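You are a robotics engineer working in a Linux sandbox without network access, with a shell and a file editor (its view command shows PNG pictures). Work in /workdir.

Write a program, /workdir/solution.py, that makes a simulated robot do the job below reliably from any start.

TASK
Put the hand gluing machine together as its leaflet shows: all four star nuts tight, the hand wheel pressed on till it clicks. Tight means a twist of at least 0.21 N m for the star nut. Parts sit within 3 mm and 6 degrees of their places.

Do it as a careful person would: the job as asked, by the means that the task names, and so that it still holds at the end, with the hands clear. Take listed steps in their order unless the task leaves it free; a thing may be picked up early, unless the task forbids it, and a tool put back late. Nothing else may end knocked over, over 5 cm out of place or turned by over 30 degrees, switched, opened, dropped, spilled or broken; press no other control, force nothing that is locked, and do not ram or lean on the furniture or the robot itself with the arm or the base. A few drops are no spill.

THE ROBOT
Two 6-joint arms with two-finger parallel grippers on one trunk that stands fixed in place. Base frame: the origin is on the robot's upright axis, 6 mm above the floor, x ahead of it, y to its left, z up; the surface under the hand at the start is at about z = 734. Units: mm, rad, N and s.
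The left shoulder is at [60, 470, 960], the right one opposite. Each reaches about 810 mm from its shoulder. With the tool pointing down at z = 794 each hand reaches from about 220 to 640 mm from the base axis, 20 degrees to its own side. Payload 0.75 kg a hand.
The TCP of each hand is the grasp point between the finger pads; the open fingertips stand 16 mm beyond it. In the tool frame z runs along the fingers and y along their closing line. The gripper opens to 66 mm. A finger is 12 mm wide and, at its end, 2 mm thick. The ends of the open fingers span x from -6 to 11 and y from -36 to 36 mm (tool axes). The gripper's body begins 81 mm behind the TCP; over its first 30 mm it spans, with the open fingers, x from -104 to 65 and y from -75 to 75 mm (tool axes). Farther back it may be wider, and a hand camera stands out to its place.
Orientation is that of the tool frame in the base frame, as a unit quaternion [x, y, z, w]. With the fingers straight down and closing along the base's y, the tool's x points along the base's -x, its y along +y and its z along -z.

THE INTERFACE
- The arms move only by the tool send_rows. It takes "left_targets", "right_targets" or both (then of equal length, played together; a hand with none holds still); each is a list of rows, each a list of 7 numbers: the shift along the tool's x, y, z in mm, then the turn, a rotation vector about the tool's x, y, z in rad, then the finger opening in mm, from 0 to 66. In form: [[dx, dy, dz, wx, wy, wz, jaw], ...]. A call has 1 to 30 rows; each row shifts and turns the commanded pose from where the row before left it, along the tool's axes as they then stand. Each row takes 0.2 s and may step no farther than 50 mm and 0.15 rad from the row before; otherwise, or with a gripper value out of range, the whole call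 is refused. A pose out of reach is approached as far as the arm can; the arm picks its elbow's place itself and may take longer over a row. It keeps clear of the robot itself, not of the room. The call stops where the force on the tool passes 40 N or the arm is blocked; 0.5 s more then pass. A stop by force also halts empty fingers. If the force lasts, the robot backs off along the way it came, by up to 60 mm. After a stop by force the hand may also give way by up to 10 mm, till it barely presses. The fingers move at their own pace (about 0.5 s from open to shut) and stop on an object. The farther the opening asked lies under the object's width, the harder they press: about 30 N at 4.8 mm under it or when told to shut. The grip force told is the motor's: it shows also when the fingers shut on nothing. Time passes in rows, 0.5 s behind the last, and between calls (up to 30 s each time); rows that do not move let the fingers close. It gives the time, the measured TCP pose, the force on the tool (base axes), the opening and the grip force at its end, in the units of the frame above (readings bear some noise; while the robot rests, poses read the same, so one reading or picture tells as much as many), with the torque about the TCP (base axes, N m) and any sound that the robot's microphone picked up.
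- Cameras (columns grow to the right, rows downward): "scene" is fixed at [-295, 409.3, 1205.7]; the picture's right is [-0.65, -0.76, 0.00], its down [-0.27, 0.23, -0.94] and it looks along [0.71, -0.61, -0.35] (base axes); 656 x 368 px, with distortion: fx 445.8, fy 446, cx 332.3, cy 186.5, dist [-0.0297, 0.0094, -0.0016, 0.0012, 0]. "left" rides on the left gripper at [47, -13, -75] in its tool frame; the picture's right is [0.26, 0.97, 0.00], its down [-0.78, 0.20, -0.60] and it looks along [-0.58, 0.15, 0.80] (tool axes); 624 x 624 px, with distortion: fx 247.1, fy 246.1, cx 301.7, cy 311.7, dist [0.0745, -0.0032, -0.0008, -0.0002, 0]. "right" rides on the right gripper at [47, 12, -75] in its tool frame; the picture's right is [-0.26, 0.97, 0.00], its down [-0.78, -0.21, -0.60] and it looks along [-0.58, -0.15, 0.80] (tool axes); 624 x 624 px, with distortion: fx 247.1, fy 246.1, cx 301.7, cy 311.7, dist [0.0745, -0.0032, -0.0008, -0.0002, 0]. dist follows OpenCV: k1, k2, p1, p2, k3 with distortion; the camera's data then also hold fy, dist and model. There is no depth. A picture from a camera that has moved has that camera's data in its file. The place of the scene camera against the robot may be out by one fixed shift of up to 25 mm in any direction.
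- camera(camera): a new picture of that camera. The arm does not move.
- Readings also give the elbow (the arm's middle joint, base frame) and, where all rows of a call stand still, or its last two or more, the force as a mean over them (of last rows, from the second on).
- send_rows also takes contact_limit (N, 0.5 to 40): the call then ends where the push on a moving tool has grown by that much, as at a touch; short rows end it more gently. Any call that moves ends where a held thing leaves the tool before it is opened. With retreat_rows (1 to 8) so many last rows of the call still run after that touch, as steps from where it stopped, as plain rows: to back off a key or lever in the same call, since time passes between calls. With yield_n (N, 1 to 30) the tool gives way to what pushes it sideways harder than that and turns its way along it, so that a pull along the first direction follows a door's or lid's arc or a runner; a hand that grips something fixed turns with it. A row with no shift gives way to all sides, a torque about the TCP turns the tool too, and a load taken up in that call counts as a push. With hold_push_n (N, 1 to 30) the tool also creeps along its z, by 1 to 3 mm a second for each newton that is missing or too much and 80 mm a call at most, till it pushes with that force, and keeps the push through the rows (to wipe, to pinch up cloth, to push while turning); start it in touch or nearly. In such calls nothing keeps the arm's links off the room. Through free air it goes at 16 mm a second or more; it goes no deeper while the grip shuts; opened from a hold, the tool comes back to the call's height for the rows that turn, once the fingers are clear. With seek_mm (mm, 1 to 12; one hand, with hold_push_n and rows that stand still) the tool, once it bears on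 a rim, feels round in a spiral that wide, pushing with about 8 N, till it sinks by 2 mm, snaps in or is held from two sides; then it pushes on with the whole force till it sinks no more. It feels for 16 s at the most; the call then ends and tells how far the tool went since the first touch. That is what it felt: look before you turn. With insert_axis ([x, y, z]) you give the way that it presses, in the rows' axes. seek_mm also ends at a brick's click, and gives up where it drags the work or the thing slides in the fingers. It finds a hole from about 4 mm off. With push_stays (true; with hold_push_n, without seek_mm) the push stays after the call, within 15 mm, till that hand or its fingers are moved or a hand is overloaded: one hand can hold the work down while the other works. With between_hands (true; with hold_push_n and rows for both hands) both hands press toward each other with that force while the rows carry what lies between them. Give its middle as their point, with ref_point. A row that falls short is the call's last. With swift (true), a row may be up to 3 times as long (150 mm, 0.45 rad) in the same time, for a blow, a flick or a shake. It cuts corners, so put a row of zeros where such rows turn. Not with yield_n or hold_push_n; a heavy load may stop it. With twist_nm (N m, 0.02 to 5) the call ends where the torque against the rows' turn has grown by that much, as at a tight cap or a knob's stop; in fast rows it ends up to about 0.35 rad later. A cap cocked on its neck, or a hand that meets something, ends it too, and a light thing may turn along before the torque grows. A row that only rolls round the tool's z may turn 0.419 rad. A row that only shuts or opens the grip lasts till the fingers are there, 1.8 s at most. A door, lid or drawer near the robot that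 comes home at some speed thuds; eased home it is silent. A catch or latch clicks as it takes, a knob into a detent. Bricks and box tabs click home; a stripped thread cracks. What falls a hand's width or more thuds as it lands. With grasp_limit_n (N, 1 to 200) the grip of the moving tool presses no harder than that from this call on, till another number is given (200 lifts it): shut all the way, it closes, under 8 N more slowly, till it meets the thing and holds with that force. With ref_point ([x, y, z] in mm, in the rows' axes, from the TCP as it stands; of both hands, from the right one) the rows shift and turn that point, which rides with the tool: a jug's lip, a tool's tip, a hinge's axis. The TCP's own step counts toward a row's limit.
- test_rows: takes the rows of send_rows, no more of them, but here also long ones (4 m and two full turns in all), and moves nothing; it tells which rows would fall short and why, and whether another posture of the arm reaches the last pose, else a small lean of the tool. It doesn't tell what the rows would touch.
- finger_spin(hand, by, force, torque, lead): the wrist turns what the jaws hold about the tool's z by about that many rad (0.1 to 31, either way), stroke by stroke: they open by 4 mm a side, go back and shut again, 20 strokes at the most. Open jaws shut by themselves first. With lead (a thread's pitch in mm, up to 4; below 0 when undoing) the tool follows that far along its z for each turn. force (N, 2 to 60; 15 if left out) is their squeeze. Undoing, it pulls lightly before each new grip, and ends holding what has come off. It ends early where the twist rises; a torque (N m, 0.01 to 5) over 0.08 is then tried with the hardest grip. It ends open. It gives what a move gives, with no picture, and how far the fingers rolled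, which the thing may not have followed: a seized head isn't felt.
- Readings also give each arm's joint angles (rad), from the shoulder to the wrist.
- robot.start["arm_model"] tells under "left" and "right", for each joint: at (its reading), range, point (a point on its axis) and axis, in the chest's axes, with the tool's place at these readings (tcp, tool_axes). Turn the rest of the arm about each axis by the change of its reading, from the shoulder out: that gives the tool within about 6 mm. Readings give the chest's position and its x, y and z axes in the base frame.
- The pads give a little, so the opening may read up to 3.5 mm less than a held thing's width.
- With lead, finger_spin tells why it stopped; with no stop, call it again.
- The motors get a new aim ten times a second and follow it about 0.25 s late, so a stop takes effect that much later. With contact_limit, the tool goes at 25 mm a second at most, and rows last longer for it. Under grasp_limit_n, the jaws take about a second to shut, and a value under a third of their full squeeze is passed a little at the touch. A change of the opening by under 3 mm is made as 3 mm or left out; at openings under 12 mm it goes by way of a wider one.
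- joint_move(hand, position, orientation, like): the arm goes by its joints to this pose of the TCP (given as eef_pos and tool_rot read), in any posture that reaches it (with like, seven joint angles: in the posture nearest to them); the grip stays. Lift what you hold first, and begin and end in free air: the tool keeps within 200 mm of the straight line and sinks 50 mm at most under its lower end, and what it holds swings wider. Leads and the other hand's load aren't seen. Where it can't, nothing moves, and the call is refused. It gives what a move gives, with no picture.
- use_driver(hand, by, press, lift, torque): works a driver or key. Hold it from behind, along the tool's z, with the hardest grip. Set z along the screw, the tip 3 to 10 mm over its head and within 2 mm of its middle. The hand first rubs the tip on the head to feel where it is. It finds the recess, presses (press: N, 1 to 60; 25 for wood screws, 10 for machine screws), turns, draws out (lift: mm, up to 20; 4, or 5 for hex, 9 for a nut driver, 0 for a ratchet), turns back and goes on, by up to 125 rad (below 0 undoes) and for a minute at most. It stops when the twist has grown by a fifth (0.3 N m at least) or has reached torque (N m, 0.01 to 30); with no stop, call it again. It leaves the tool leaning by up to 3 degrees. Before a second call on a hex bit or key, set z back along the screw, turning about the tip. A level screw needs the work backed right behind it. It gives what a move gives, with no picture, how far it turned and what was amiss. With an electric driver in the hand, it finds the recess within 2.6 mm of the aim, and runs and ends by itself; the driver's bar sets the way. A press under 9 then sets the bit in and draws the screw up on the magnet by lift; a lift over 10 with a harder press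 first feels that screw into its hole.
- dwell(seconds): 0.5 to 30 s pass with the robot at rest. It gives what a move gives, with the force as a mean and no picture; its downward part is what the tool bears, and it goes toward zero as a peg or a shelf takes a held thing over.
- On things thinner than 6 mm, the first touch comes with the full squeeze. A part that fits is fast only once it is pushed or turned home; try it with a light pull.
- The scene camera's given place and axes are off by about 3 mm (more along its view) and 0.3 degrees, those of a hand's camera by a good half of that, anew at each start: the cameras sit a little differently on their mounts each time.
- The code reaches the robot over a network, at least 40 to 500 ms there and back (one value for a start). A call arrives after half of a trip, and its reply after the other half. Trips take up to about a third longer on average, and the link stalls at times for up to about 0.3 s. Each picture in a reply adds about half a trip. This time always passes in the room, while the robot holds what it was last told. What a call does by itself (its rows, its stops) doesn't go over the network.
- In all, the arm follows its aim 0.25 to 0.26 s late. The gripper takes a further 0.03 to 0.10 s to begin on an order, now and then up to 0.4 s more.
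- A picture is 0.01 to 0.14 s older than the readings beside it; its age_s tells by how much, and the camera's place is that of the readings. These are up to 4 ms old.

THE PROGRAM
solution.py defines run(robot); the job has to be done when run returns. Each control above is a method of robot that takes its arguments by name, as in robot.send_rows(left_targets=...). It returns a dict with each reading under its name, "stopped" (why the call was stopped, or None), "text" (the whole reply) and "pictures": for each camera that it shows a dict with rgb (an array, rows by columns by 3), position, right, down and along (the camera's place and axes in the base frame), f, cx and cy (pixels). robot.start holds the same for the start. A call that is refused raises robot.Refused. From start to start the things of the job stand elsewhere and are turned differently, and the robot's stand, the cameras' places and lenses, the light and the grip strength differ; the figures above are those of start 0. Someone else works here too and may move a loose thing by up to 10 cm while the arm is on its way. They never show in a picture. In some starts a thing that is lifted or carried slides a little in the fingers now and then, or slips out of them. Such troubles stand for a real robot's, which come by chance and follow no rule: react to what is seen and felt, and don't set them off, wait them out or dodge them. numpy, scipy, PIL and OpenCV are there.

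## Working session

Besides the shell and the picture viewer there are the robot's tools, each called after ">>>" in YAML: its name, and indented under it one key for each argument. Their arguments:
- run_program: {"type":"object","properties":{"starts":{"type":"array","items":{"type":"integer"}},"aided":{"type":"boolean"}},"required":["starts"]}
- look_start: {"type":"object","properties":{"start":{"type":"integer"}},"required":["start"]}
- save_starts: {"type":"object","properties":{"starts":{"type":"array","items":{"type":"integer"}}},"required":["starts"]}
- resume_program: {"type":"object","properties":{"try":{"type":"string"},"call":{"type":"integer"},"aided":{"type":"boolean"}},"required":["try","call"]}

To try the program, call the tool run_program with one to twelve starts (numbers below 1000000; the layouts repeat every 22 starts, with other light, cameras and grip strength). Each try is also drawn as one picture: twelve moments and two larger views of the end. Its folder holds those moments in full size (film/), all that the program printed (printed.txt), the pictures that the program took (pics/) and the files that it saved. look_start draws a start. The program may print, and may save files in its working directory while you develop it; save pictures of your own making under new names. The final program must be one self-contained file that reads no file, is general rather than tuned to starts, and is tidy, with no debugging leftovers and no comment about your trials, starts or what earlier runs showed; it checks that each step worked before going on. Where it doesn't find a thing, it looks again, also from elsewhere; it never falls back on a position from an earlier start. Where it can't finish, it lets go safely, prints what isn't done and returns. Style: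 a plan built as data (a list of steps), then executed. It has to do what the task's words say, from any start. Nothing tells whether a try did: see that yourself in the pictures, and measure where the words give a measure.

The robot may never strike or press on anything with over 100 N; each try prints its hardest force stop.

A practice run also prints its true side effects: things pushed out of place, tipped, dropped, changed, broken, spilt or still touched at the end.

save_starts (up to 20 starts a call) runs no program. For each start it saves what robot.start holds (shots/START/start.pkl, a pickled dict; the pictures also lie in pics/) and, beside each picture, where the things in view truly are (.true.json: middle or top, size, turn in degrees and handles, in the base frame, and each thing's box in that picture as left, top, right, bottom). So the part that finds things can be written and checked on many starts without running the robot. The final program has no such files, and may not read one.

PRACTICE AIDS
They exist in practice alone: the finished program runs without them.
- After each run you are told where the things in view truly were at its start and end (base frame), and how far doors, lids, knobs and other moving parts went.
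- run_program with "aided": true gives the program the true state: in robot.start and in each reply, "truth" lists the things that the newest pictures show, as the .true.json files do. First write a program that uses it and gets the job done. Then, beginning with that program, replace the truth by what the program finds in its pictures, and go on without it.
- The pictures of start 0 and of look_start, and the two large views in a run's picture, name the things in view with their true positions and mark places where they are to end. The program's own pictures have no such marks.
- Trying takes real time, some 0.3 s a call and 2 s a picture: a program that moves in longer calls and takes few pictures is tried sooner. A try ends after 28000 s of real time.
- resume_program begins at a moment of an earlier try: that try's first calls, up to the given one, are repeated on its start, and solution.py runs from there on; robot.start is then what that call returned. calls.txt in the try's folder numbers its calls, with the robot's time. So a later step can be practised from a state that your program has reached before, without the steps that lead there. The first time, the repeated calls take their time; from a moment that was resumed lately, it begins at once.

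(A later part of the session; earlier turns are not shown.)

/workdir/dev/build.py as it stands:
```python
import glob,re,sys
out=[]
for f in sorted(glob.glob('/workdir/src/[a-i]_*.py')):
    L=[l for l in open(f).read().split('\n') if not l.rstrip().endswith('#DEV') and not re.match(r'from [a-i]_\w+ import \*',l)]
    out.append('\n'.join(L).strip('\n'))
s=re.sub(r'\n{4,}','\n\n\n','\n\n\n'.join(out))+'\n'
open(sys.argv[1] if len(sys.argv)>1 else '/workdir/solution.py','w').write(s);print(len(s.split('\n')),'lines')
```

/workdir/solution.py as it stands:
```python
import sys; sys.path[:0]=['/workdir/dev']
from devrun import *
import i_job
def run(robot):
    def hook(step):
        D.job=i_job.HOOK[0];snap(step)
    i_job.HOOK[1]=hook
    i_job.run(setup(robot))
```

```bash
cd /workdir; ls; ls dev; cat dev/t16.py; wc -l src/*.py; diff -r old/src_c11a src | head -300
```

```text
dev
old
pics
runs
shots
solution.py
src
start0
__pycache__
an.py
bench.py
build.py
cal
cal2.pkl
cal2.py
cam.py
design.py
det.py
devrun.py
e.py
fp.py
frame2.pkl
gt.py
inh.py
kfit.py
l.sh
lagfit.py
lay.py
leaflet.png
lib0.py
m.py
m1.py
m2.py
m3.py
mfit.py
mon.sh
mont.py
ortho.py
plat.py
poses2_0.pkl
poses2_1.pkl
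poses2_2.pkl
poses2_4.pkl
poses2_7.pkl
rec.py
rs.py
s2.pkl
sfm.py
sheet.py
stub.py
sub.py
surv.py
t1.py
t10.py
t11.py
t12.py
t13.py
t14.py
t15.py
t16.py
t17.py
t18.py
t19.py
t2.py
t20.py
t21.py
t22.py
t23.py
t24.py
t25.py
t26.py
t27.py
t28.py
t29.py
t3.py
t30.py
t31.py
t32.py
t33.py
t34.py
t35.py
t4.py
t5.py
t6.py
t7.py
t8.py
t9.py
tcal.py
tcal2.py
truths.py
tservo.py
view.py
x.py
# dry run of the planner on cached benches
from bench import *
from i_job import *
import i_job
for s in eval(sys.argv[1]):
    ch,P,B=bench(s);t0=time.time();out=[];J=Job.__new__(Job);J.workers={c:h for h,c in ch.items()};J.bench=B;J.rng=np.random.default_rng(0);J.failed=[]
    Q={c:c.inverse(parked(c))[0] for c in ch.values()};tr=0
    for i,st in enumerate(PLAN):
        J.steps=PLAN[i:]
        if not B.loose(st.kind):continue
        nm=lambda k:k.name.split()[-1][:3];o=nm(st.kind)+':'
        for _ in range(8):
            m=J.choose(st);fin=m.step;k=m.thing.kind
            if not np.isfinite(m.cost):o+='X';break
            o+=('('+nm(k)+')')*(k is not st.kind)+'%.0f%s'%(m.cost,J.workers[m.chain][0])+('v%d'%m.drop if m.drop and k not in(BLOCK,PAD,NUT,WHEEL) else '')+'~'*m.grasp.rough;g=m.grasp.tools;w=m.grasp.widths;c=m.chain;t=time.time()
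            if m.grasp.rough and len(sys.argv)>2:print('   rough',nm(k),'w',w,'hc %.1f'%m.grasp.handicaps,'line',g[:3,1],'z',g[:3,2],'mid',apply(inv(g),k.shape.middle),'room',B.terrain(m.thing).arm_clearance(c,c.inverse((m.origin@g)[None])[0],hand_points(min(w+11,66))))
            try:
                pts=hand_points(min(w+14,69));q=c.inverse(shifted(m.origin@g,40*Z))[0];route(c,B.terrain(),Q[c],q,pts)
                pts=np.vstack([hand_points(w+3),apply(inv(g),thinned(k.shape.cloud,8))]);q2=c.inverse(c.leaning(shifted(m.target@g,B.frame[:3,:3]@(np.array(st.way)*st.start+st.aside*X) if fin else 35*Z)))[0];route(c,B.terrain(m.thing),q,q2,pts);Q[c]=q2
            except Trouble:
                o+='!route';f=sys.exc_info()[2].tb_next.tb_frame.f_locals
                if len(sys.argv)>2:print(k.name,f['start'],f['goal'],[[int(x[1]) for x in f['ladder'](f[k])] for k in('start','goal')],[f['margin'](f[k][None]) for k in('start','goal')],folded(c,np.array([f['start'],f['goal']])))
            tr+=time.time()-t;m.thing.pose=m.target
            if fin and st.drive:
                d=min((drives(c,B,m.thing,st) for c in ch.values()),key=COST);o+='/%.0f%s'%(d.cost,J.workers[d.chain][0])+'!'*int(d.cost>4.5)
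            if fin:m.thing.fitted=True;break
            o+='>'
        if m.cost>4.5 or '>' in o or '!' in o:out.append(o)
    print(s,'%.0fs(%.0f)'%(time.time()-t0,tr),' '.join(out),flush=True)
   246 src/a_base.py
   242 src/b_geom.py
   159 src/c_arm.py
    74 src/d_calib.py
   169 src/e_models.py
   339 src/f_find.py
   469 src/g_plan.py
   351 src/h_work.py
   302 src/i_job.py
  2351 total
Binary files old/src_c11a/__pycache__/g_plan.cpython-313.pyc and src/__pycache__/g_plan.cpython-313.pyc differ
Binary files old/src_c11a/__pycache__/h_work.cpython-313.pyc and src/__pycache__/h_work.cpython-313.pyc differ
Binary files old/src_c11a/__pycache__/i_job.cpython-313.pyc and src/__pycache__/i_job.cpython-313.pyc differ
diff -r old/src_c11a/e_models.py src/e_models.py
98c98
<               + pinches([Y], 2.6, (0, -10, 10), [68.5], [27], 6), folds=2)
---
>               + pinches([Y], 2.6, (0, -10, 10), [68.5], [27], 6) + pinches([X], 59.6, ys=(0, -45, 45), zs=[12], handicap=3), folds=2)
102c102
<             raised=12, holder=BATTENS)
---
>             raised=12, holder=BATTENS, weight=2)
108c108
<              raised=12, holder=BATTENS)
---
>              raised=12, holder=BATTENS, weight=2.5)
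151c151
<         return max(self.drops[0] + 4, min(self.entry - 10, 62))
---
>         return max(self.drops[0] + 4, self.entry / 2, min(self.entry - 10, 62))
diff -r old/src_c11a/g_plan.py src/g_plan.py
13a14
> FINGER_EDGES = np.vstack(np.linspace(finger_solids(0)[0][:4], finger_solids(0)[0][4:8], 28))
29,30c30,31
< def folded(chain, q):
<     """For each posture, whether the hand comes too near its own forearm."""
---
> def folded(chain, q, gap=48):
>     """For each posture, whether the hand comes too near the axis of its own forearm."""
34c35
<     return ((spokes ** 2).sum(1) - np.maximum(forearm @ spokes.T, 0) ** 2 < 48 ** 2).any(1)
---
>     return ((spokes ** 2).sum(1) - np.maximum(forearm @ spokes.T, 0) ** 2 < gap ** 2).any(1)
133c134
<         hand = hand_shape(width + 2)
---
>         hand, fingers = hand_shape(width + 2), np.vstack(mirrored(FINGER_EDGES + (width / 2 + 1) * Y, "y"))
138c139
<             if hand.distance(apply(inv(tool), kind.shape.cloud)).min() > 0 and kind.shape.distance(apply(tool, hand.corners)).min() > 0.5:
---
>             if hand.distance(apply(inv(tool), kind.shape.cloud)).min() > 0 and kind.shape.distance(apply(tool, fingers)).min() > 0.5:
408a410,411
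>     while folded(chain, high[None], 47)[0]:
>         high[4] -= 0.02
418c421
<         return (terrain.arm_clearance(chain, q, points, sag) * ~folded(chain, q)).min()
---
>         return (terrain.arm_clearance(chain, q, points, sag) * ~folded(chain, q, 46)).min()
diff -r old/src_c11a/h_work.py src/h_work.py
27c27
<         self.way_out = []       # at a seat, the load's poses from that seat back into free air
---
>         self.way_out = []       # near a seat, the tool's poses from there back into free air
168c168,169
<             self.load.pose = way_out[0] if way_out else self.tool @ self.held
---
>             if not way_out:
>                 self.load.pose = self.tool @ self.held
173,174c174,175
<         for place in way_out[1:] if self.load else ():
<             self.line(self.tool_for(place), 8, free=False)
---
>         for tool in way_out if self.load else ():
>             self.line(tool, 8, free=False)
204a206
>         self.load.pose = shifted(move.target, step.drops[0] * self.bench.way(step))
210,212c212,215
<             self.way_out = [frame @ shifted(seat, stop) for stop in (step.drops[0] * way, *stops[::-1])]
<             for stop in ahead:
<                 self.line(self.tool_for(frame @ shifted(seat, stop)), 12)
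---
>             for tool in [self.tool_for(frame @ shifted(seat, stop)) for stop in ahead]:
>                 self.line(tool, 12)
>                 self.way_out.insert(0, tool)
>         self.way_out.insert(0, self.tool_for(frame @ shifted(seat, stops[-1])))
```

```bash
cd /workdir; cat src/i_job.py
```

```text
from h_work import *
# ---------------------------------------------------------------- the job

SURVEY = {  # places of the hand, with yaw, pitch and roll in degrees
    "left": [(300, 150, 1030, 135, -45, -15), (450, 250, 1030, 165, -30, 0), (450, 250, 1030, 180, -30, 15),
             (400, 50, 980, -165, -45, -15), (350, 200, 980, -90, -15, 15), (450, -50, 980, -75, 30, 15),
             (400, -50, 980, 105, -30, 0), (300, 200, 980, 0, -15, -30), (450, 300, 1030, 15, 0, -30)],
    "right": [(450, -400, 980, -75, -15, 30), (450, -250, 980, -105, -45, 0), (450, -100, 980, -75, 30, 15),
              (450, -500, 1000, 180, -30, -15), (400, -650, 980, -165, -45, 15), (350, -500, 1030, -135, -45, 15),
              (300, -650, 980, -150, -45, -15), (350, -600, 980, 15, -30, 0), (250, -650, 1030, -15, 30, 30),
              (400, -650, 980, 105, -15, -30), (450, -150, 980, 120, -15, 0), (400, 0, 980, -150, -45, -15),
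              (250, -200, 1030, -165, -45, 15), (300, -300, 980, 135, -30, -30), (300, -500, 980, 90, -45, 0)],
}


class Job:
    """Chooses and makes the moves that the steps need, with whichever arm is better placed."""

    def __init__(self, robot):
        self.workers = {worker.chain: worker for worker in (Worker(robot, name) for name in SURVEY)}
        self.rng = np.random.default_rng(0)
        self.mishaps = Trouble, ValueError, robot.Refused
        self.bench = None
        self.steps = list(PLAN)     # those still to be done
        self.worker = None          # the arm that moved last
        self.tries = 0              # the number of moves that this step has taken so far,
        self.failed = []            # and those that went wrong

    def survey(self, outward):
        """Pictures of the whole bench from high above it, by one arm after the other."""
        def go(worker, posture, rest):
            worker.follow(worker.paced(np.linspace(worker.goal, posture, 12), 38), rest=rest)

        pictures = []
        for worker, other in itertools.permutations(self.workers.values()):
            go(other, other.nominal.inverse(parked(other.chain))[0], 0)
            aside = outward * np.sign(worker.chain.shoulder[1]) * Y
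            for view in np.array(SURVEY[worker.name]):
                posture, room = worker.nominal.inverse(pose(view[:3] + aside, pointing_down(*view[3:] * DEG)))
                if room > -0.05:
                    go(worker, posture, 3)
                    pictures.append(worker.picture())
        return pictures

    def prepare(self):
        """Calibrates the arms and finds the machine and its parts, looking again where too little was seen."""
        pictures = self.survey(0)
        try:
            bench = Bench(list(self.workers), pictures)
        except self.mishaps:
            pictures += self.survey(150)
            bench = Bench(list(self.workers), pictures)
        for worker in self.workers.values():
            self.bench = worker.bench = bench
            worker.read(worker.reply)
        for spot in bench.spots:
            if sum(norm(picture.eye - spot) < 440 for picture in best_views(pictures, spot, [])) < 3:
                pictures += self.look_at(spot, 4)
        bench.take_stock(pictures)

    def call(self, chain):
        """The arm that is to work next, once the other one is out of its way."""
        for other in self.workers.values():
            if other.chain is not chain and norm(difference(other.tool, parked(other.chain))[:3]) > 30:
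                self.worker = other
                other.travel(parked(other.chain))
        self.worker = self.workers[chain]
        return self.worker

    def look_at(self, point, count, but=None):
        """So many pictures of a point from different sides, by the arm that is better placed."""
        _, chain, tools = min((viewpoints(self.bench, chain, point, count, self.rng, but) for chain in self.workers),
                              key=operator.itemgetter(0))
        worker, pictures = self.call(chain), []
        for tool in tools:
            with contextlib.suppress(NoWay):
                worker.travel(tool)
            if worker.opening < OPEN:
                worker.open(OPEN)
            pictures.append(worker.picture())
        return pictures

    def search(self, thing):
        """Looks for a part round where it was last seen, then all over the bench, and once more closely at what it finds."""
        bench, proof = self.bench, max(thing.kind.proof, 0.48)
        spots = grid((300, -600), (600, 301), 225.0, bench.table + 20).reshape(-1, 3)
        last = thing.middle - max(bench.terrain().rise(thing.middle[None], 13)[0] - 20, 0) * Z
        for spot in [last, *sorted(spots, key=lambda spot: norm(spot - last))]:
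            place, score = bench.find_again(thing, self.look_at(spot, 5), spot, self.rng)
            found = Thing(thing.kind, place)
            log("SEARCH", thing.kind.name, spot, found.middle, place[2, :3] * 10, "%.2f %.2f" % (score, bench.ev))  #DEV
            if score > proof - 0.1 and (score < proof + 0.12 or norm(found.middle - spot) > 110):
                found.pose, score = bench.find_again(found, self.look_at(found.middle, 4), found.middle, self.rng)
                log("SEARCH2", found.middle, found.pose[2, :3] * 10, "%.2f %.2f" % (score, bench.ev))  #DEV
            if score > proof:
                thing.pose = found.pose
                return thing
        raise Trouble(f"the {thing.kind.name} was not found")

    def needs(self, thing):
        """For each arm, the costs of fitting a part in the next step that takes its kind."""
        step = next(step for step in self.steps if step.kind is thing.kind)
        return {chain: seat_costs(chain, self.bench, thing, step) for chain in self.workers}

    def doubts(self, chain, thing, grasps):
        """What each of an arm's grasps of a part costs more for being like one that has failed."""
        return sum(1.5 * likeness(thing.kind.turns[:, None] @ grasps.tools, move.grasp.tools).max(0)
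                   for move in self.failed if move.chain is chain and move.thing is thing)

    def wary(self, ways):
        for picks in ways:
            picks.costs += self.doubts(picks.chain, picks.thing, picks.grasps)
        return ways

    def picks(self, thing):
        return self.wary(picks_of(self.workers, self.bench.terrain(thing), thing))

    def staged(self, ways, avoid=None):
        thing = ways[0].thing
        needs = {chain: costs.min((0, 1)) + self.doubts(chain, thing, square_grasps(thing.kind))
                 for chain, costs in self.needs(thing).items()}
        return staging(self.bench, ways, needs, self.rng, avoid)

    def clearing(self, tool, width, thing):
        """The best move that takes a loose part other than this one from where the hand is to be."""
        hand = hand_shape(min(width + PICK_SPARE, OPEN))
        others = [other for other in self.bench.loose() if other is not thing
                  and hand.distance(apply(inv(tool) @ other.pose, other.kind.shape.cloud)).min() < 4]
        return min((self.staged(self.picks(other), tool[:3, 3]) for other in others), key=COST, default=NO_MOVE)

    def fetching(self, ways):
        """The best move that brings a part to a handier place, or first takes a neighbour out of its way."""
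        thing, cost = ways[0].thing, min(map(COST, ways))
        if cost > AWKWARD:
            best = min(picks_of(self.workers, self.bench.bare_terrain(PLAN[:-len(self.steps)]), thing), key=COST)
            if best.cost + 3 < cost:
                origin, grasp = np.unravel_index(best.costs.argmin(), best.costs.shape)
                move = self.clearing(best.origins[origin] @ best.grasps.tools[grasp], best.grasps.widths[grasp], thing)
                if move.cost < cost + 8:
                    return move
        return self.staged(ways)

    def shut_in(self):
        """The loose parts that would be much harder to get at when their turn has come."""
        def cost(steps):
            return min(map(COST, picks_of(self.workers, self.bench.bare_terrain(steps), thing)))

        for thing in self.bench.loose():
            later = cost(PLAN[:max(n for n, step in enumerate(PLAN) if step.kind is thing.kind)])
            if later > AWKWARD and later > cost(PLAN[:-len(self.steps)]) + 1:
                yield thing

    def choose(self, step):
        """The best next move for a step: one that fits its part, or one that prepares for that."""
        bench = self.bench
        for thing in self.shut_in() if step.shuts_in else ():
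            if np.isfinite((move := self.fetching(self.picks(thing))).cost):
                return move
        things = list(filter(bench.on_machine, bench.loose(step.kind))) or bench.loose(step.kind)
        ways = sorted((self.picks(thing) for thing in things), key=lambda ways: min(map(COST, ways)))
        seats = self.needs(ways[0][0].thing)
        targets = np.array([bench.seat(step) @ step.kind.turns] * len(step.drops))
        move, drop = min((picks.best_move(seats[picks.chain], targets) for picks in itertools.chain(*ways)
                          if not picks.grasps.rough), key=lambda pair: pair[0].cost)
        move.drop, move.step = step.drops[drop], step
        detour = (2 if step.kind.rolls < 3 else 6) + self.tries / 2
        least = min(map(COST, ways[0])) + min(costs.min() for costs in seats.values())
        if move.cost >= min(least + detour + 1, 2 * AWKWARD):
            other = self.fetching(ways[0])
            if other.cost + detour < move.cost:
                return other
        return move

    def put_away(self, worker):
        """Sets down what an arm holds, as it holds it."""
        thing = worker.load
        thing.pose = worker.tool @ worker.held
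        picks = Picks(worker.chain, thing, worker.hold(), thing.pose[None], np.zeros((1, 1)))
        move = self.staged([picks])
        worker.set_down(feasible(move if np.isfinite(move.cost) else unloading(self.bench, picks, self.rng)))

    def make(self, move):
        """Picks a part up and puts it where the move says."""
        worker = self.call(move.chain)
        log("MOVE", move.thing.kind.name, move.step and move.step.where, worker.name, "cost %.1f" % move.cost, "drop", move.drop, "rough" * move.grasp.rough, mm(difference(move.grasp.tools, pose(turn=pointing_down(0)))), "t", worker.reply["t"])  #DEV
        self.failed.append(move)
        worker.pick(move)
        if move.grasp.rough or not worker.can_place(move):
            self.put_away(worker)
        elif move.step:
            worker.put_in(move)
        else:
            worker.set_down(move)
        self.failed.pop()

    def check_seat(self, thing, step, home):
        """Makes sure by pictures, if need be from several sides, that a part sits in its seat."""
        bench, kind, expected, pictures = self.bench, thing.kind, thing.pose, []
        slack = np.array([3, 3, 5, 0.05, 0.05 if kind.rolls < 20 else 1e-4, 0.05])
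        spins = [pose(turn=n * np.pi / 3 / len(kind.turns) * np.array(step.way)) for n in range(6 if step.drive else 1)]
        shifts = np.arange(0, step.entry + 8, 4) - bench.misfit(thing, step)[:3] @ step.way
        for look in (lambda: [self.worker.picture()], lambda: self.look_at(apply(expected, kind.shape.middle), 3, thing)):
            for picture in look():
                picture.place(bench.frame @ inv(self.worker.sighted_frame(picture, bench.frame, step.seat)))
                pictures.append(picture)
            guesses = [shifted(expected, shift * bench.way(step)) @ spin
                       for shift in (shifts if len(pictures) > 1 or step.drive else [0]) for spin in spins]
            thing.pose, score = best_fit(kind.shape, guesses, pictures, slack, expected, bench.screens(thing))
            log("   SEAT", kind.name, mm(bench.misfit(thing, step)), "%.2f" % score)  #DEV
            show("seat", pictures[-1], [(kind.shape, thing.pose)], score)  #DEV
            if score > kind.proof and bench.sits(thing, step, home):
                return
        if score > kind.proof:
            raise Trouble(f"the {kind.name} does not sit right")
        thing.pose = expected
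        raise bench.lose(thing, "is not in its seat")

    def drive_home(self, thing, step):
        """Screws or presses a part home that has been put in the mouth of its seat."""
        picks = min(self.wary([drives(chain, self.bench, thing, step) for chain in self.workers]), key=COST)
        seat, grasp = np.unravel_index(picks.costs.argmin(), picks.costs.shape)
        seat, height = picks.origins[seat], self.bench.misfit(thing, step)[:3] @ step.way
        move = Move(picks.cost, picks.chain, thing, picks.grasps[grasp], shifted(seat, height * self.bench.way(step)), seat, height, step)
        log("DRIVE", thing.kind.name, self.workers[move.chain].name, "cost %.1f" % move.cost, "drop %.1f" % move.drop, mm(difference(move.grasp.tools, pose(turn=pointing_down(0)))))  #DEV
        self.failed.append(feasible(move))
        getattr(self.call(move.chain), step.drive)(move)

    def progress(self, step):
        """Does the next thing that a step needs; returns whether the step is done."""
        bench = self.bench
        if not bench.loose(step.kind):
            bench.things.append(self.search(Thing(step.kind, bench.frame)))
        snap(step)  #DEV
        for thing in bench.loose(step.kind):
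            if bench.sits(thing, step, home=False):
                self.check_seat(thing, step, home=thing.clicked)
                if step.drive and not thing.clicked:
                    self.drive_home(thing, step)
                    self.check_seat(thing, step, home=True)
                thing.pose, thing.fitted = bench.seat(step), True
                return True
        self.make(feasible(self.choose(step)))
        return False

    def recover(self):
        """Gets back to empty hands and known parts."""
        self.worker.back_off()
        if self.worker.load:
            self.worker.measure_load(self.worker.picture(), ASKEW)
            self.put_away(self.worker)
        while self.bench.missing:
            self.bench.things.append(self.search(self.bench.missing[0]))
            self.bench.missing.pop(0)

    def carry_out(self, step):
        """Makes moves till the step's part sits in its seat."""
        self.failed, self.tries, troubles, troubled = [], 0, 0, False
        while self.tries < 40 and troubles < 10:
            try:
                if troubled:
                    self.recover()
                    troubled = False
                if self.progress(step):
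                    return
            except self.mishaps as trouble:
                print(f"{step.kind.name} {step.where}: {trouble}")
                log("TROUBLE", trouble); isinstance(trouble, Trouble) or __import__("traceback").print_exc()  #DEV
                troubles, troubled = troubles + 1, True
            self.tries += 1
        raise Trouble("too many tries")

    def clear_away(self):
        """Lets go of anything that is still held, and takes both hands away from the work."""
        for worker in sorted(self.workers.values(), key=lambda worker: worker is not self.worker):
            for attempt in range(4):
                with contextlib.suppress(*self.mishaps):
                    if attempt or (self.steps and worker is self.worker):
                        worker.back_off()
                    if worker.load:
                        self.put_away(worker)
                    worker.travel(parked(worker.chain))
                    break


def run(robot):
    job = Job(robot)
    HOOK[0] = job  #DEV
    try:
        job.prepare()
        while job.steps:
            job.carry_out(job.steps[0])
            job.steps.pop(0)
    except job.mishaps as trouble:
        print("Stopping:", trouble)
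    if job.bench:
        job.clear_away()
    for step in job.steps:
        print(f"Not done: {step.kind.name} {step.where}")
    if not job.steps:
        print("The machine is put together.")
HOOK = [None, None]  #DEV
def snap(step): HOOK[1] and HOOK[1](step)  #DEV
```

```bash
cd /workdir/dev; sed -i 's/J.failed=\[\]$/J.failed=[];J.tries=0/' t16.py; (OMP_NUM_THREADS=1 timeout 560 python t16.py "range(0,11)" > /tmp/d1.txt 2>&1 &) ; OMP_NUM_THREADS=1 timeout 560 python t16.py "range(11,22)" > /tmp/d2.txt 2>&1; sleep 10; cat /tmp/d1.txt /tmp/d2.txt
```

```text
0 20s(5) rol:5r blo:5r blo:4r>1r pad:6r spr:2l>2r bar:2l>2r bar:4l>2r
1 16s(5) blo:3l>2r rol:(rol)1r>14r>5rv6 blo:4l>2r pad:4l>3r spr:16l~>2r bar:2l>2r nut:2l/6l! nut:1r/5r! com:12rv13
2 12s(4) rol:5r blo:3r>1r bar:6l>2r
3 23s(6) blo:5l blo:4l>2r blo:4l>1r pad:4l>3r pad:12r~>3r spr:3l>2r spr:4l>2r bar:3l>2r bar:3l>2r nut:6r/1r
4 23s(5) blo:3l>2r blo:4r>2r blo:10r~>1r spr:12r~>2r bar:3l>2r bar:5l>2r nut:1l>1r/1r pla:5rv4
5 13s(4) blo:4l>1r blo:6l>1r pad:5r>3r bar:3l>2r bar:6r
6 18s(5) blo:3l>2r blo:5l>2r blo:4l>2r blo:4l>1r pad:6l pad:12r~>3r spr:5l spr:2l>2r bar:5l bar:3l>2r nut:1r/5r!
7 15s(5) blo:2l>2r blo:3l>2r blo:3l>1r pad:3l>3r spr:2l>2r bar:2l>2r nut:1l>1r/1r
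8 11s(4) blo:4r>1r blo:5r>1r pad:9r bar:2l>2r bar:3l>2r
9 14s(5) tro:4r>3r blo:3l>1r blo:5l>1r pad:3l>3r bar:3l>2r bar:5l>2r
11 18s(4) blo:3r>1r pad:5r bar:3l>2r
12 15s(5) blo:5l blo:2l>2r rol:6r blo:4l>2r blo:3l>1r pad:4l>3r bar:2l>2r nut:1r/5r! nut:2l>1r/1r pla:5rv4
13 22s(6) blo:2l>2r rol:(rol)1r>14rv6 blo:4l>3r blo:4l>2r pad:18r~>3r spr:2l>2r bar:6l>2r nut:2l/6r! nut:1r/5r! nut:11l~>1r/1r com:11r>8rv10 pla:5l
14 13s(5) blo:3r>1r bar:4l>2r whe:8r/4r
15 20s(5) blo:5r blo:6r blo:10r~>1r pad:5r>3r pad:11r~>3r bar:4l>2r bar:4l>2r
16 15s(4) tro:10r>3r blo:5r spr:3l>2r bar:3l>2r bar:12l~>2r
17 14s(4) pad:3l>3r pad:6r bar:12l~>2r
18 10s(4) tro:5r pad:8r bar:8l>2r whe:8r/6r!
19 13s(5) rol:5r blo:4r>1r blo:4r>1r pad:5l>3r bar:2l>2r bar:2l>2r nut:1l>1r/1r whe:7r/4r
20 10s(4) pad:5r pad:5r bar:4l>2r
21 13s(4) rol:5r blo:5r bar:7l>2r bar:15r~>2r
```

```bash
cd /workdir; tail -n 2 /tmp/d1.txt; sed -n 150,400p src/g_plan.py
```

```text
9 14s(5) tro:4r>3r blo:3l>1r blo:5l>1r pad:3l>3r bar:3l>2r bar:5l>2r
10 11s(4) blo:3r>1r bar:4l>2r


def rough_grasps(thing, terrain):
    """Pinches of a small part that lean, lie askew or begin off its middle: good enough for fetching it."""
    kind, flat = thing.kind, thing.kind is BAR
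    cloud = apply(thing.pose, thinned(surface(kind.shape.solids, 3), 3)).astype(np.float32)
    lines = np.array([(thing.pose @ turn)[:3, :3] @ pinch[1] for turn in kind.turns for pinch in kind.pinches])
    angles = (range(0, 360, 6), [0], range(-63, 64, 3)) if flat else (range(0, 360, 10), range(-18, 19, 9), range(-63, 64, 7))
    yaw, lean, tilt = DEG * np.array(list(itertools.product(*angles))).T
    tools = np.tile(np.eye(4), (len(yaw), 1, 1))
    tools[:, :3, :3] = axes = rot(np.outer(yaw, Z)) @ rot(np.outer(lean, X)) @ rot(np.outer(tilt, Y)) @ pointing_down(0)
    askew = np.arccos(np.minimum(abs(axes[..., 1] @ lines.T).max(1), 1))
    overhang = 4 * np.cos(tilt) + 5 * abs(np.sin(tilt))
    slides = {0: True}
    for shift in (-10, 10, -20, 20):
        tools[:, :3, 3] = shift * axes[..., 1] * [1, 1, 0] + 2 * Z
        slides[shift] = terrain.clearance(np.eye(4) + np.triu(tools, 1) * [0, 0, 0, 1], thinned(cloud, 8)) > 0
    found = []
    for along, depth in itertools.product((0, -25, 25), (6.5, 8)) if flat else itertools.product([0], (5, 7, 10, 17)):
        point = np.r_[apply(thing.pose, kind.shape.middle + along * X)[:2], cloud[:, 2].max() - depth] + np.outer(overhang, Z)
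        x, y, z = np.moveaxis((cloud - point[:, None].astype(np.float32)) @ axes.astype(np.float32), -1, 0)
        by_fingers, by_pads = (z < 5) & (abs(x) < 9 - z / 3), (abs(z + 4) < 7) & (abs(x) < 5)
        low, high = y.min(1, where=by_fingers, initial=99), y.max(1, where=by_fingers, initial=-99)
        pinched = y.max(1, where=by_pads, initial=-99) - y.min(1, where=by_pads, initial=99)
        for shift, free in slides.items():
            tools[:, :3, 3] = point - axes @ [4, 0, 12] + axes[..., 1] * ((low + high) / 2 + shift)[:, None]
            widths = 3 * np.ceil((high - low + 2 * abs(shift)) / 3)
            good = free & (pinched > np.maximum(high - low - (16 if flat else 7), 5)) & (widths <= OPEN - 6)
            handicaps = 3 + 5 * askew + 6 * abs(lean) + 0.12 * abs(shift) + 0.03 * abs(along) + 18 / depth
            found.append((inv(thing.pose) @ tools[good], widths[good], handicaps[good]))
    return Grasps(*map(np.concatenate, zip(*found)), rough=True)


def ease(chain, tools, table):
    """Postures for tool poses, and a cost for how awkward each is; infinite where it is out of reach."""
    q, room = chain.inverse(tools)
    cost = 3 * (1 + tools[:, 2, 2]) + 5 * np.maximum(0.25 - room, 0) + 8 * np.maximum(0.8 - q[:, 2], 0)
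    cost[room < 0] = np.inf
    if (near := room >= 0).any():
        cost[near] += np.where(grounded(tools[near], table) | folded(chain, q[near]), np.inf, 0)
    return q, cost


def holds(chain, terrain, places, grasps, spare=PICK_SPARE, lift=45 * Z, weight=0):
    """The cost of holding a part, for each of an array of its poses and each of the grasps.

    There must be room for fingers `spare` wider than the part, reach to shift it by `lift`, and strength for its weight.
    """
    costs = np.full((*places.shape[:-2], len(grasps.tools)), np.inf)
    steep = places[..., 2, :3] @ grasps.tools[:, :3, 2].T < -0.3
    if steep.any():
        *place, grasp = np.nonzero(steep)
        tools, widths = places[tuple(place)] @ grasps.tools[grasp], grasps.widths[grasp]
        _, first, same = np.unique((tools[:, :3].reshape(-1, 12) @ np.sqrt(np.arange(101, 113)) + widths).round(6), True, True)
        tools, widths = tools[first], widths[first]
        q, cost = ease(chain, tools, terrain.table)
        lifted, strain = ease(chain, shifted(tools, lift), terrain.table)
        cost = np.where(abs(lifted - q).max(1) < 1.2, 0.7 * cost + 0.3 * strain, np.inf)
        if weight:
            cost += 20 * np.maximum(chain.moment(q, weight) - chain.strength, 0) ** 2
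        openings = np.minimum(widths + spare, OPEN)
        cost[grounded(tools, terrain.table + abs(tools[:, 2, 1:2]) * (openings[:, None] - 40) / 2)] = np.inf
        for opening in np.unique(openings[np.isfinite(cost)]):
            chosen = np.isfinite(cost) & (openings == opening)
            room = terrain.arm_clearance(chain, q[chosen], hand_points(opening))
            cost[chosen] += np.where(room > 0, 12 / (room + 1e-9) ** 1.5, np.inf)
            chosen &= np.isfinite(cost)
            if chosen.any():
                cost[chosen] += barred(chain, q[chosen], opening)
        costs[steep] = cost[same]
    return costs


# ---------------------------------------------------------------- choosing moves

@dataclass
class Move:
    """How one arm takes a part from where it is to where it lets it go."""

    cost: float
    chain: Chain = None
    thing: Thing = None
    grasp: Grasps = None
    origin: np.ndarray = None
    target: np.ndarray = None
    drop: float = 0     # how far short of the target the hand lets go
    step: Step = None   # the step that it serves; none if it only sets the part down

    @property
    def mouth(self):
        """How far from the target the part has to be lined up."""
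        return max(self.step.entry, self.drop - 3.5)


@dataclass
class Picks:
    """The costs at which one arm can pick a part up, for each of its poses `origins` and each of the grasps."""

    chain: Chain
    thing: Thing
    grasps: Grasps
    origins: np.ndarray
    costs: np.ndarray

    @property
    def cost(self):
        return self.costs.min()

    def best_move(self, puts, targets, among=slice(None)):
        """The cheapest move and the number of its target, from the costs of putting the part down with some grasps."""
        costs = self.costs[:, among]
        total = costs.min(0) + puts
        target, turn, grasp = np.unravel_index(total.argmin(), total.shape)
        return Move(total.min(), self.chain, self.thing, self.grasps[among][grasp],
                    self.origins[costs[:, grasp].argmin()], targets[target, turn]), target


COST = operator.attrgetter("cost")
NO_MOVE = Move(np.inf)
AWKWARD = 7     # a cost from which on other ways are looked for


def picks_of(chains, terrain, thing):
    """The ways in which the arms can pick a part up: squarely, and also roughly where that is awkward."""
    def costed(grasps, origins):
        return [Picks(chain, thing, grasps, origins, grasps.handicaps + holds(chain, terrain, origins, grasps, weight=thing.kind.weight))
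                for chain in chains]

    found = costed(square_grasps(thing.kind), thing.pose @ thing.kind.turns)
    if min(map(COST, found)) > AWKWARD and thing.kind.shape.radius < 50:
        found += costed(rough_grasps(thing, terrain), thing.pose[None])
    return found


def seat_costs(chain, bench, thing, step):
    """The cost of putting a part in, for each of the step's drops, each turn and each square grasp.

    A part that comes in from aside may lean till it is nearly there; any other has to come in straight.
    """
    seats, way, terrain = bench.seat(step) @ step.kind.turns, bench.way(step), bench.terrain(thing)
    return np.array([holds(chain, terrain, shifted(seats, drop * way), square_grasps(step.kind), RELEASE_SPARE,
                           max((step.entry + 5 if step.aside else step.start) - drop, 2) * way)
                     + 1.5 * (drop - step.drops[0]) / step.drops[-1] + 0.6 * max(drop + 4 - step.entry, 0) for drop in step.drops])


def drives(chain, bench, thing, step):
    """The ways in which an arm can turn a nut on its stud, or set its fingertips against the wheel on its shaft."""
    seat, terrain = bench.seat(step), bench.terrain(thing)
    if step.drive == "screw":
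        seats, grasps = pose(seat[:3, 3], heading(thing.pose[:3, 0]) * Z) @ NUT.turns, square_grasps(NUT)
        costs = holds(chain, terrain, shifted(seats, 2 * Z), grasps, TURNING_OPENING - grasps.widths[0])
        stroke = np.cumprod([np.roll(costs, n, axis=0) < costs + 4 for n in range(1, 7)], axis=0).sum(0)
        over_bar = np.array([apply(tool, FINGER_POINTS)[:, 2].min() for tool in grasps.tools])
        costs += np.array([np.inf, 7, 3, 1.5, 1, 0.5, 0])[stroke] + abs(over_bar - 5)
    else:
        tilts, sides = np.array(list(itertools.product(range(30, 81, 5), (90, -90)))).T
        tools = np.array([pose(-7 * Y, rot(tilt * DEG * X) @ pointing_down(side * DEG)) @ pose((-4.5, 0, -19))
                          for tilt, side in zip(tilts, sides)])
        seats, grasps = seat[None], Grasps(tools, np.full(len(tools), 18.0), abs(tilts - 55) / 10)
        costs = holds(chain, terrain, seats, grasps, 0, 25 * (bench.way(step) + Z)) + grasps.handicaps
    return Picks(chain, thing, grasps, seats, costs)


def likeness(tools, tool):
    """From 0 to 1: how nearly each of the tool poses is turned like the one."""
    return np.exp(-2 * ((tools - tool)[..., :3, :3] ** 2).sum((-1, -2)))


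def spread(costs, tools, count):
    """The numbers of so many cheap grasps that differ from each other."""
    costs, chosen = costs.copy(), []
    while len(chosen) < count and np.isfinite(costs.min()):
        chosen.append(costs.argmin())
        costs += 1.5 * likeness(tools, tools[chosen[-1]])
        costs[chosen[-1]] = np.inf
    return np.array(chosen, int)


def free_spots(bench, thing, rests, count, rng):
    """Poses on free ground among the parts, at which the part could be set down as in one of `rests`."""
    shape, hull = thing.kind.shape, ConvexHull(bench.ground).equations
    spots = grid(*bench.area, 12.0, bench.table).reshape(-1, 3)
    spots = spots[(spots[:, :2] @ hull[:, :2].T + hull[:, 2]).max(1) < 15]
    rests = [shifted(rest, -apply(rest, shape.middle) * [1, 1, 0]) for rest in rests]
    places = np.array([pose(spot, rng.uniform(0, 2 * np.pi) * Z) @ rng.choice(rests) for spot in rng.choice(spots, 12 * count)])
    return places[bench.terrain(thing).clearance(places, thinned(shape.cloud, 10)) >= 13][:count]


def staging(bench, ways, needs, rng, avoid=None):
    """The best move that sets a part down where it can be taken again with a grasp that its seat needs.

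    `ways` are the part's picks, and `needs` holds for each arm the cost of each square grasp at the seat.
    For a toppled part this may be the first of several moves that turn it upright.
    """
    thing = ways[0].thing
    kind, grasps, terrain = thing.kind, square_grasps(thing.kind), bench.terrain(thing)
    toppled = kind.uprightness(thing.pose) < 0.8
    count = (1 + toppled) * 1200 // (2 + max(kind.folds, kind.rolls))
    places = free_spots(bench, thing, kind.rests if toppled else kind.rests[:1], count, rng)
    if avoid is not None:
        places = places[norm(places[:, :3, 3] - avoid) > 150]
    if not len(places):
        return NO_MOVE
    targets = places[:, None] @ kind.turns
    takes, values = [], []
    for chain, need in needs.items():
        need = need + grasps.handicaps
        among = spread(np.where(grounded(grasps.tools, kind.shape.low[2]), np.inf, need), grasps.tools, 12)
        among = np.union1d(among, turning_grasps(kind)) if toppled else among
        takes.append(holds(chain, terrain, targets, grasps[among], PICK_SPARE + 4, weight=kind.weight).min(1))
        values.append(need[among])
    takes, values = np.hstack(takes), np.concatenate(values)
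    after = np.array([80 - 20 * kind.uprightness(place) for place in places])
    for _ in range(1 + 3 * toppled):
        after = np.minimum(after, (takes + values).min(1, initial=np.inf))
        values = np.minimum(values, (takes + after[:, None]).min(0) + 4)
    order = np.argsort(after)[:len(places) // (1 if toppled else 2) + 1]
    moves = [NO_MOVE]
    for picks in ways:
        among = spread(picks.costs.min(0), picks.grasps.tools, 40 if toppled else 16)
        if len(among):
            puts = holds(picks.chain, terrain, targets[order], picks.grasps[among], PICK_SPARE + 4)
            moves.append(picks.best_move(puts + after[order, None, None], targets[order], among)[0])
    return min(moves, key=COST)


def unloading(bench, picks, rng):
    """The best move that lowers a held part to the bench with the fingers straight down, however it will then lie."""
    rest = pose(turn=pointing_down(0)) @ inv(picks.grasps.tools[0])
    rest = shifted(rest, max(18, -apply(rest, picks.thing.kind.shape.corners)[:, 2].min()) * Z)
    targets = free_spots(bench, picks.thing, [rest], 300, rng)[:, None]
    return picks.best_move(holds(picks.chain, bench.terrain(), targets, picks.grasps), targets)[0] if len(targets) else NO_MOVE


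def feasible(move):
    if not np.isfinite(move.cost):
        raise Trouble("no way was found to move the part")
    return move


# ---------------------------------------------------------------- finding a way through the air

class NoWay(Trouble):
    """No way to a pose was found; nothing has moved."""


def raised(chain, q, height, leaning=False):
    """A posture like q with the hand so much higher.

    Where the arm would not reach, the wrist is drawn in, and the fingers with it unless the hand is leaning.
    """
```

```bash
cd /workdir; python dev/build.py; wc solution.py; python -m pyflakes solution.py 2>&1 | head; python -c "import solution; print('ok')"; grep -n -i -E "#DEV|\blog\(|\bshow\(|open\(\"|pickle|trial|start [0-9]|earlier run" solution.py | head; cp solution.py old/sol_c12a.py; cp -r src old/src_c12a
```

```text
2321 lines
  2320  14982 121944 solution.py
python3.13: No module named pyflakes
ok
900:    tones = np.log(rgb.astype(np.float32) + 8)
```

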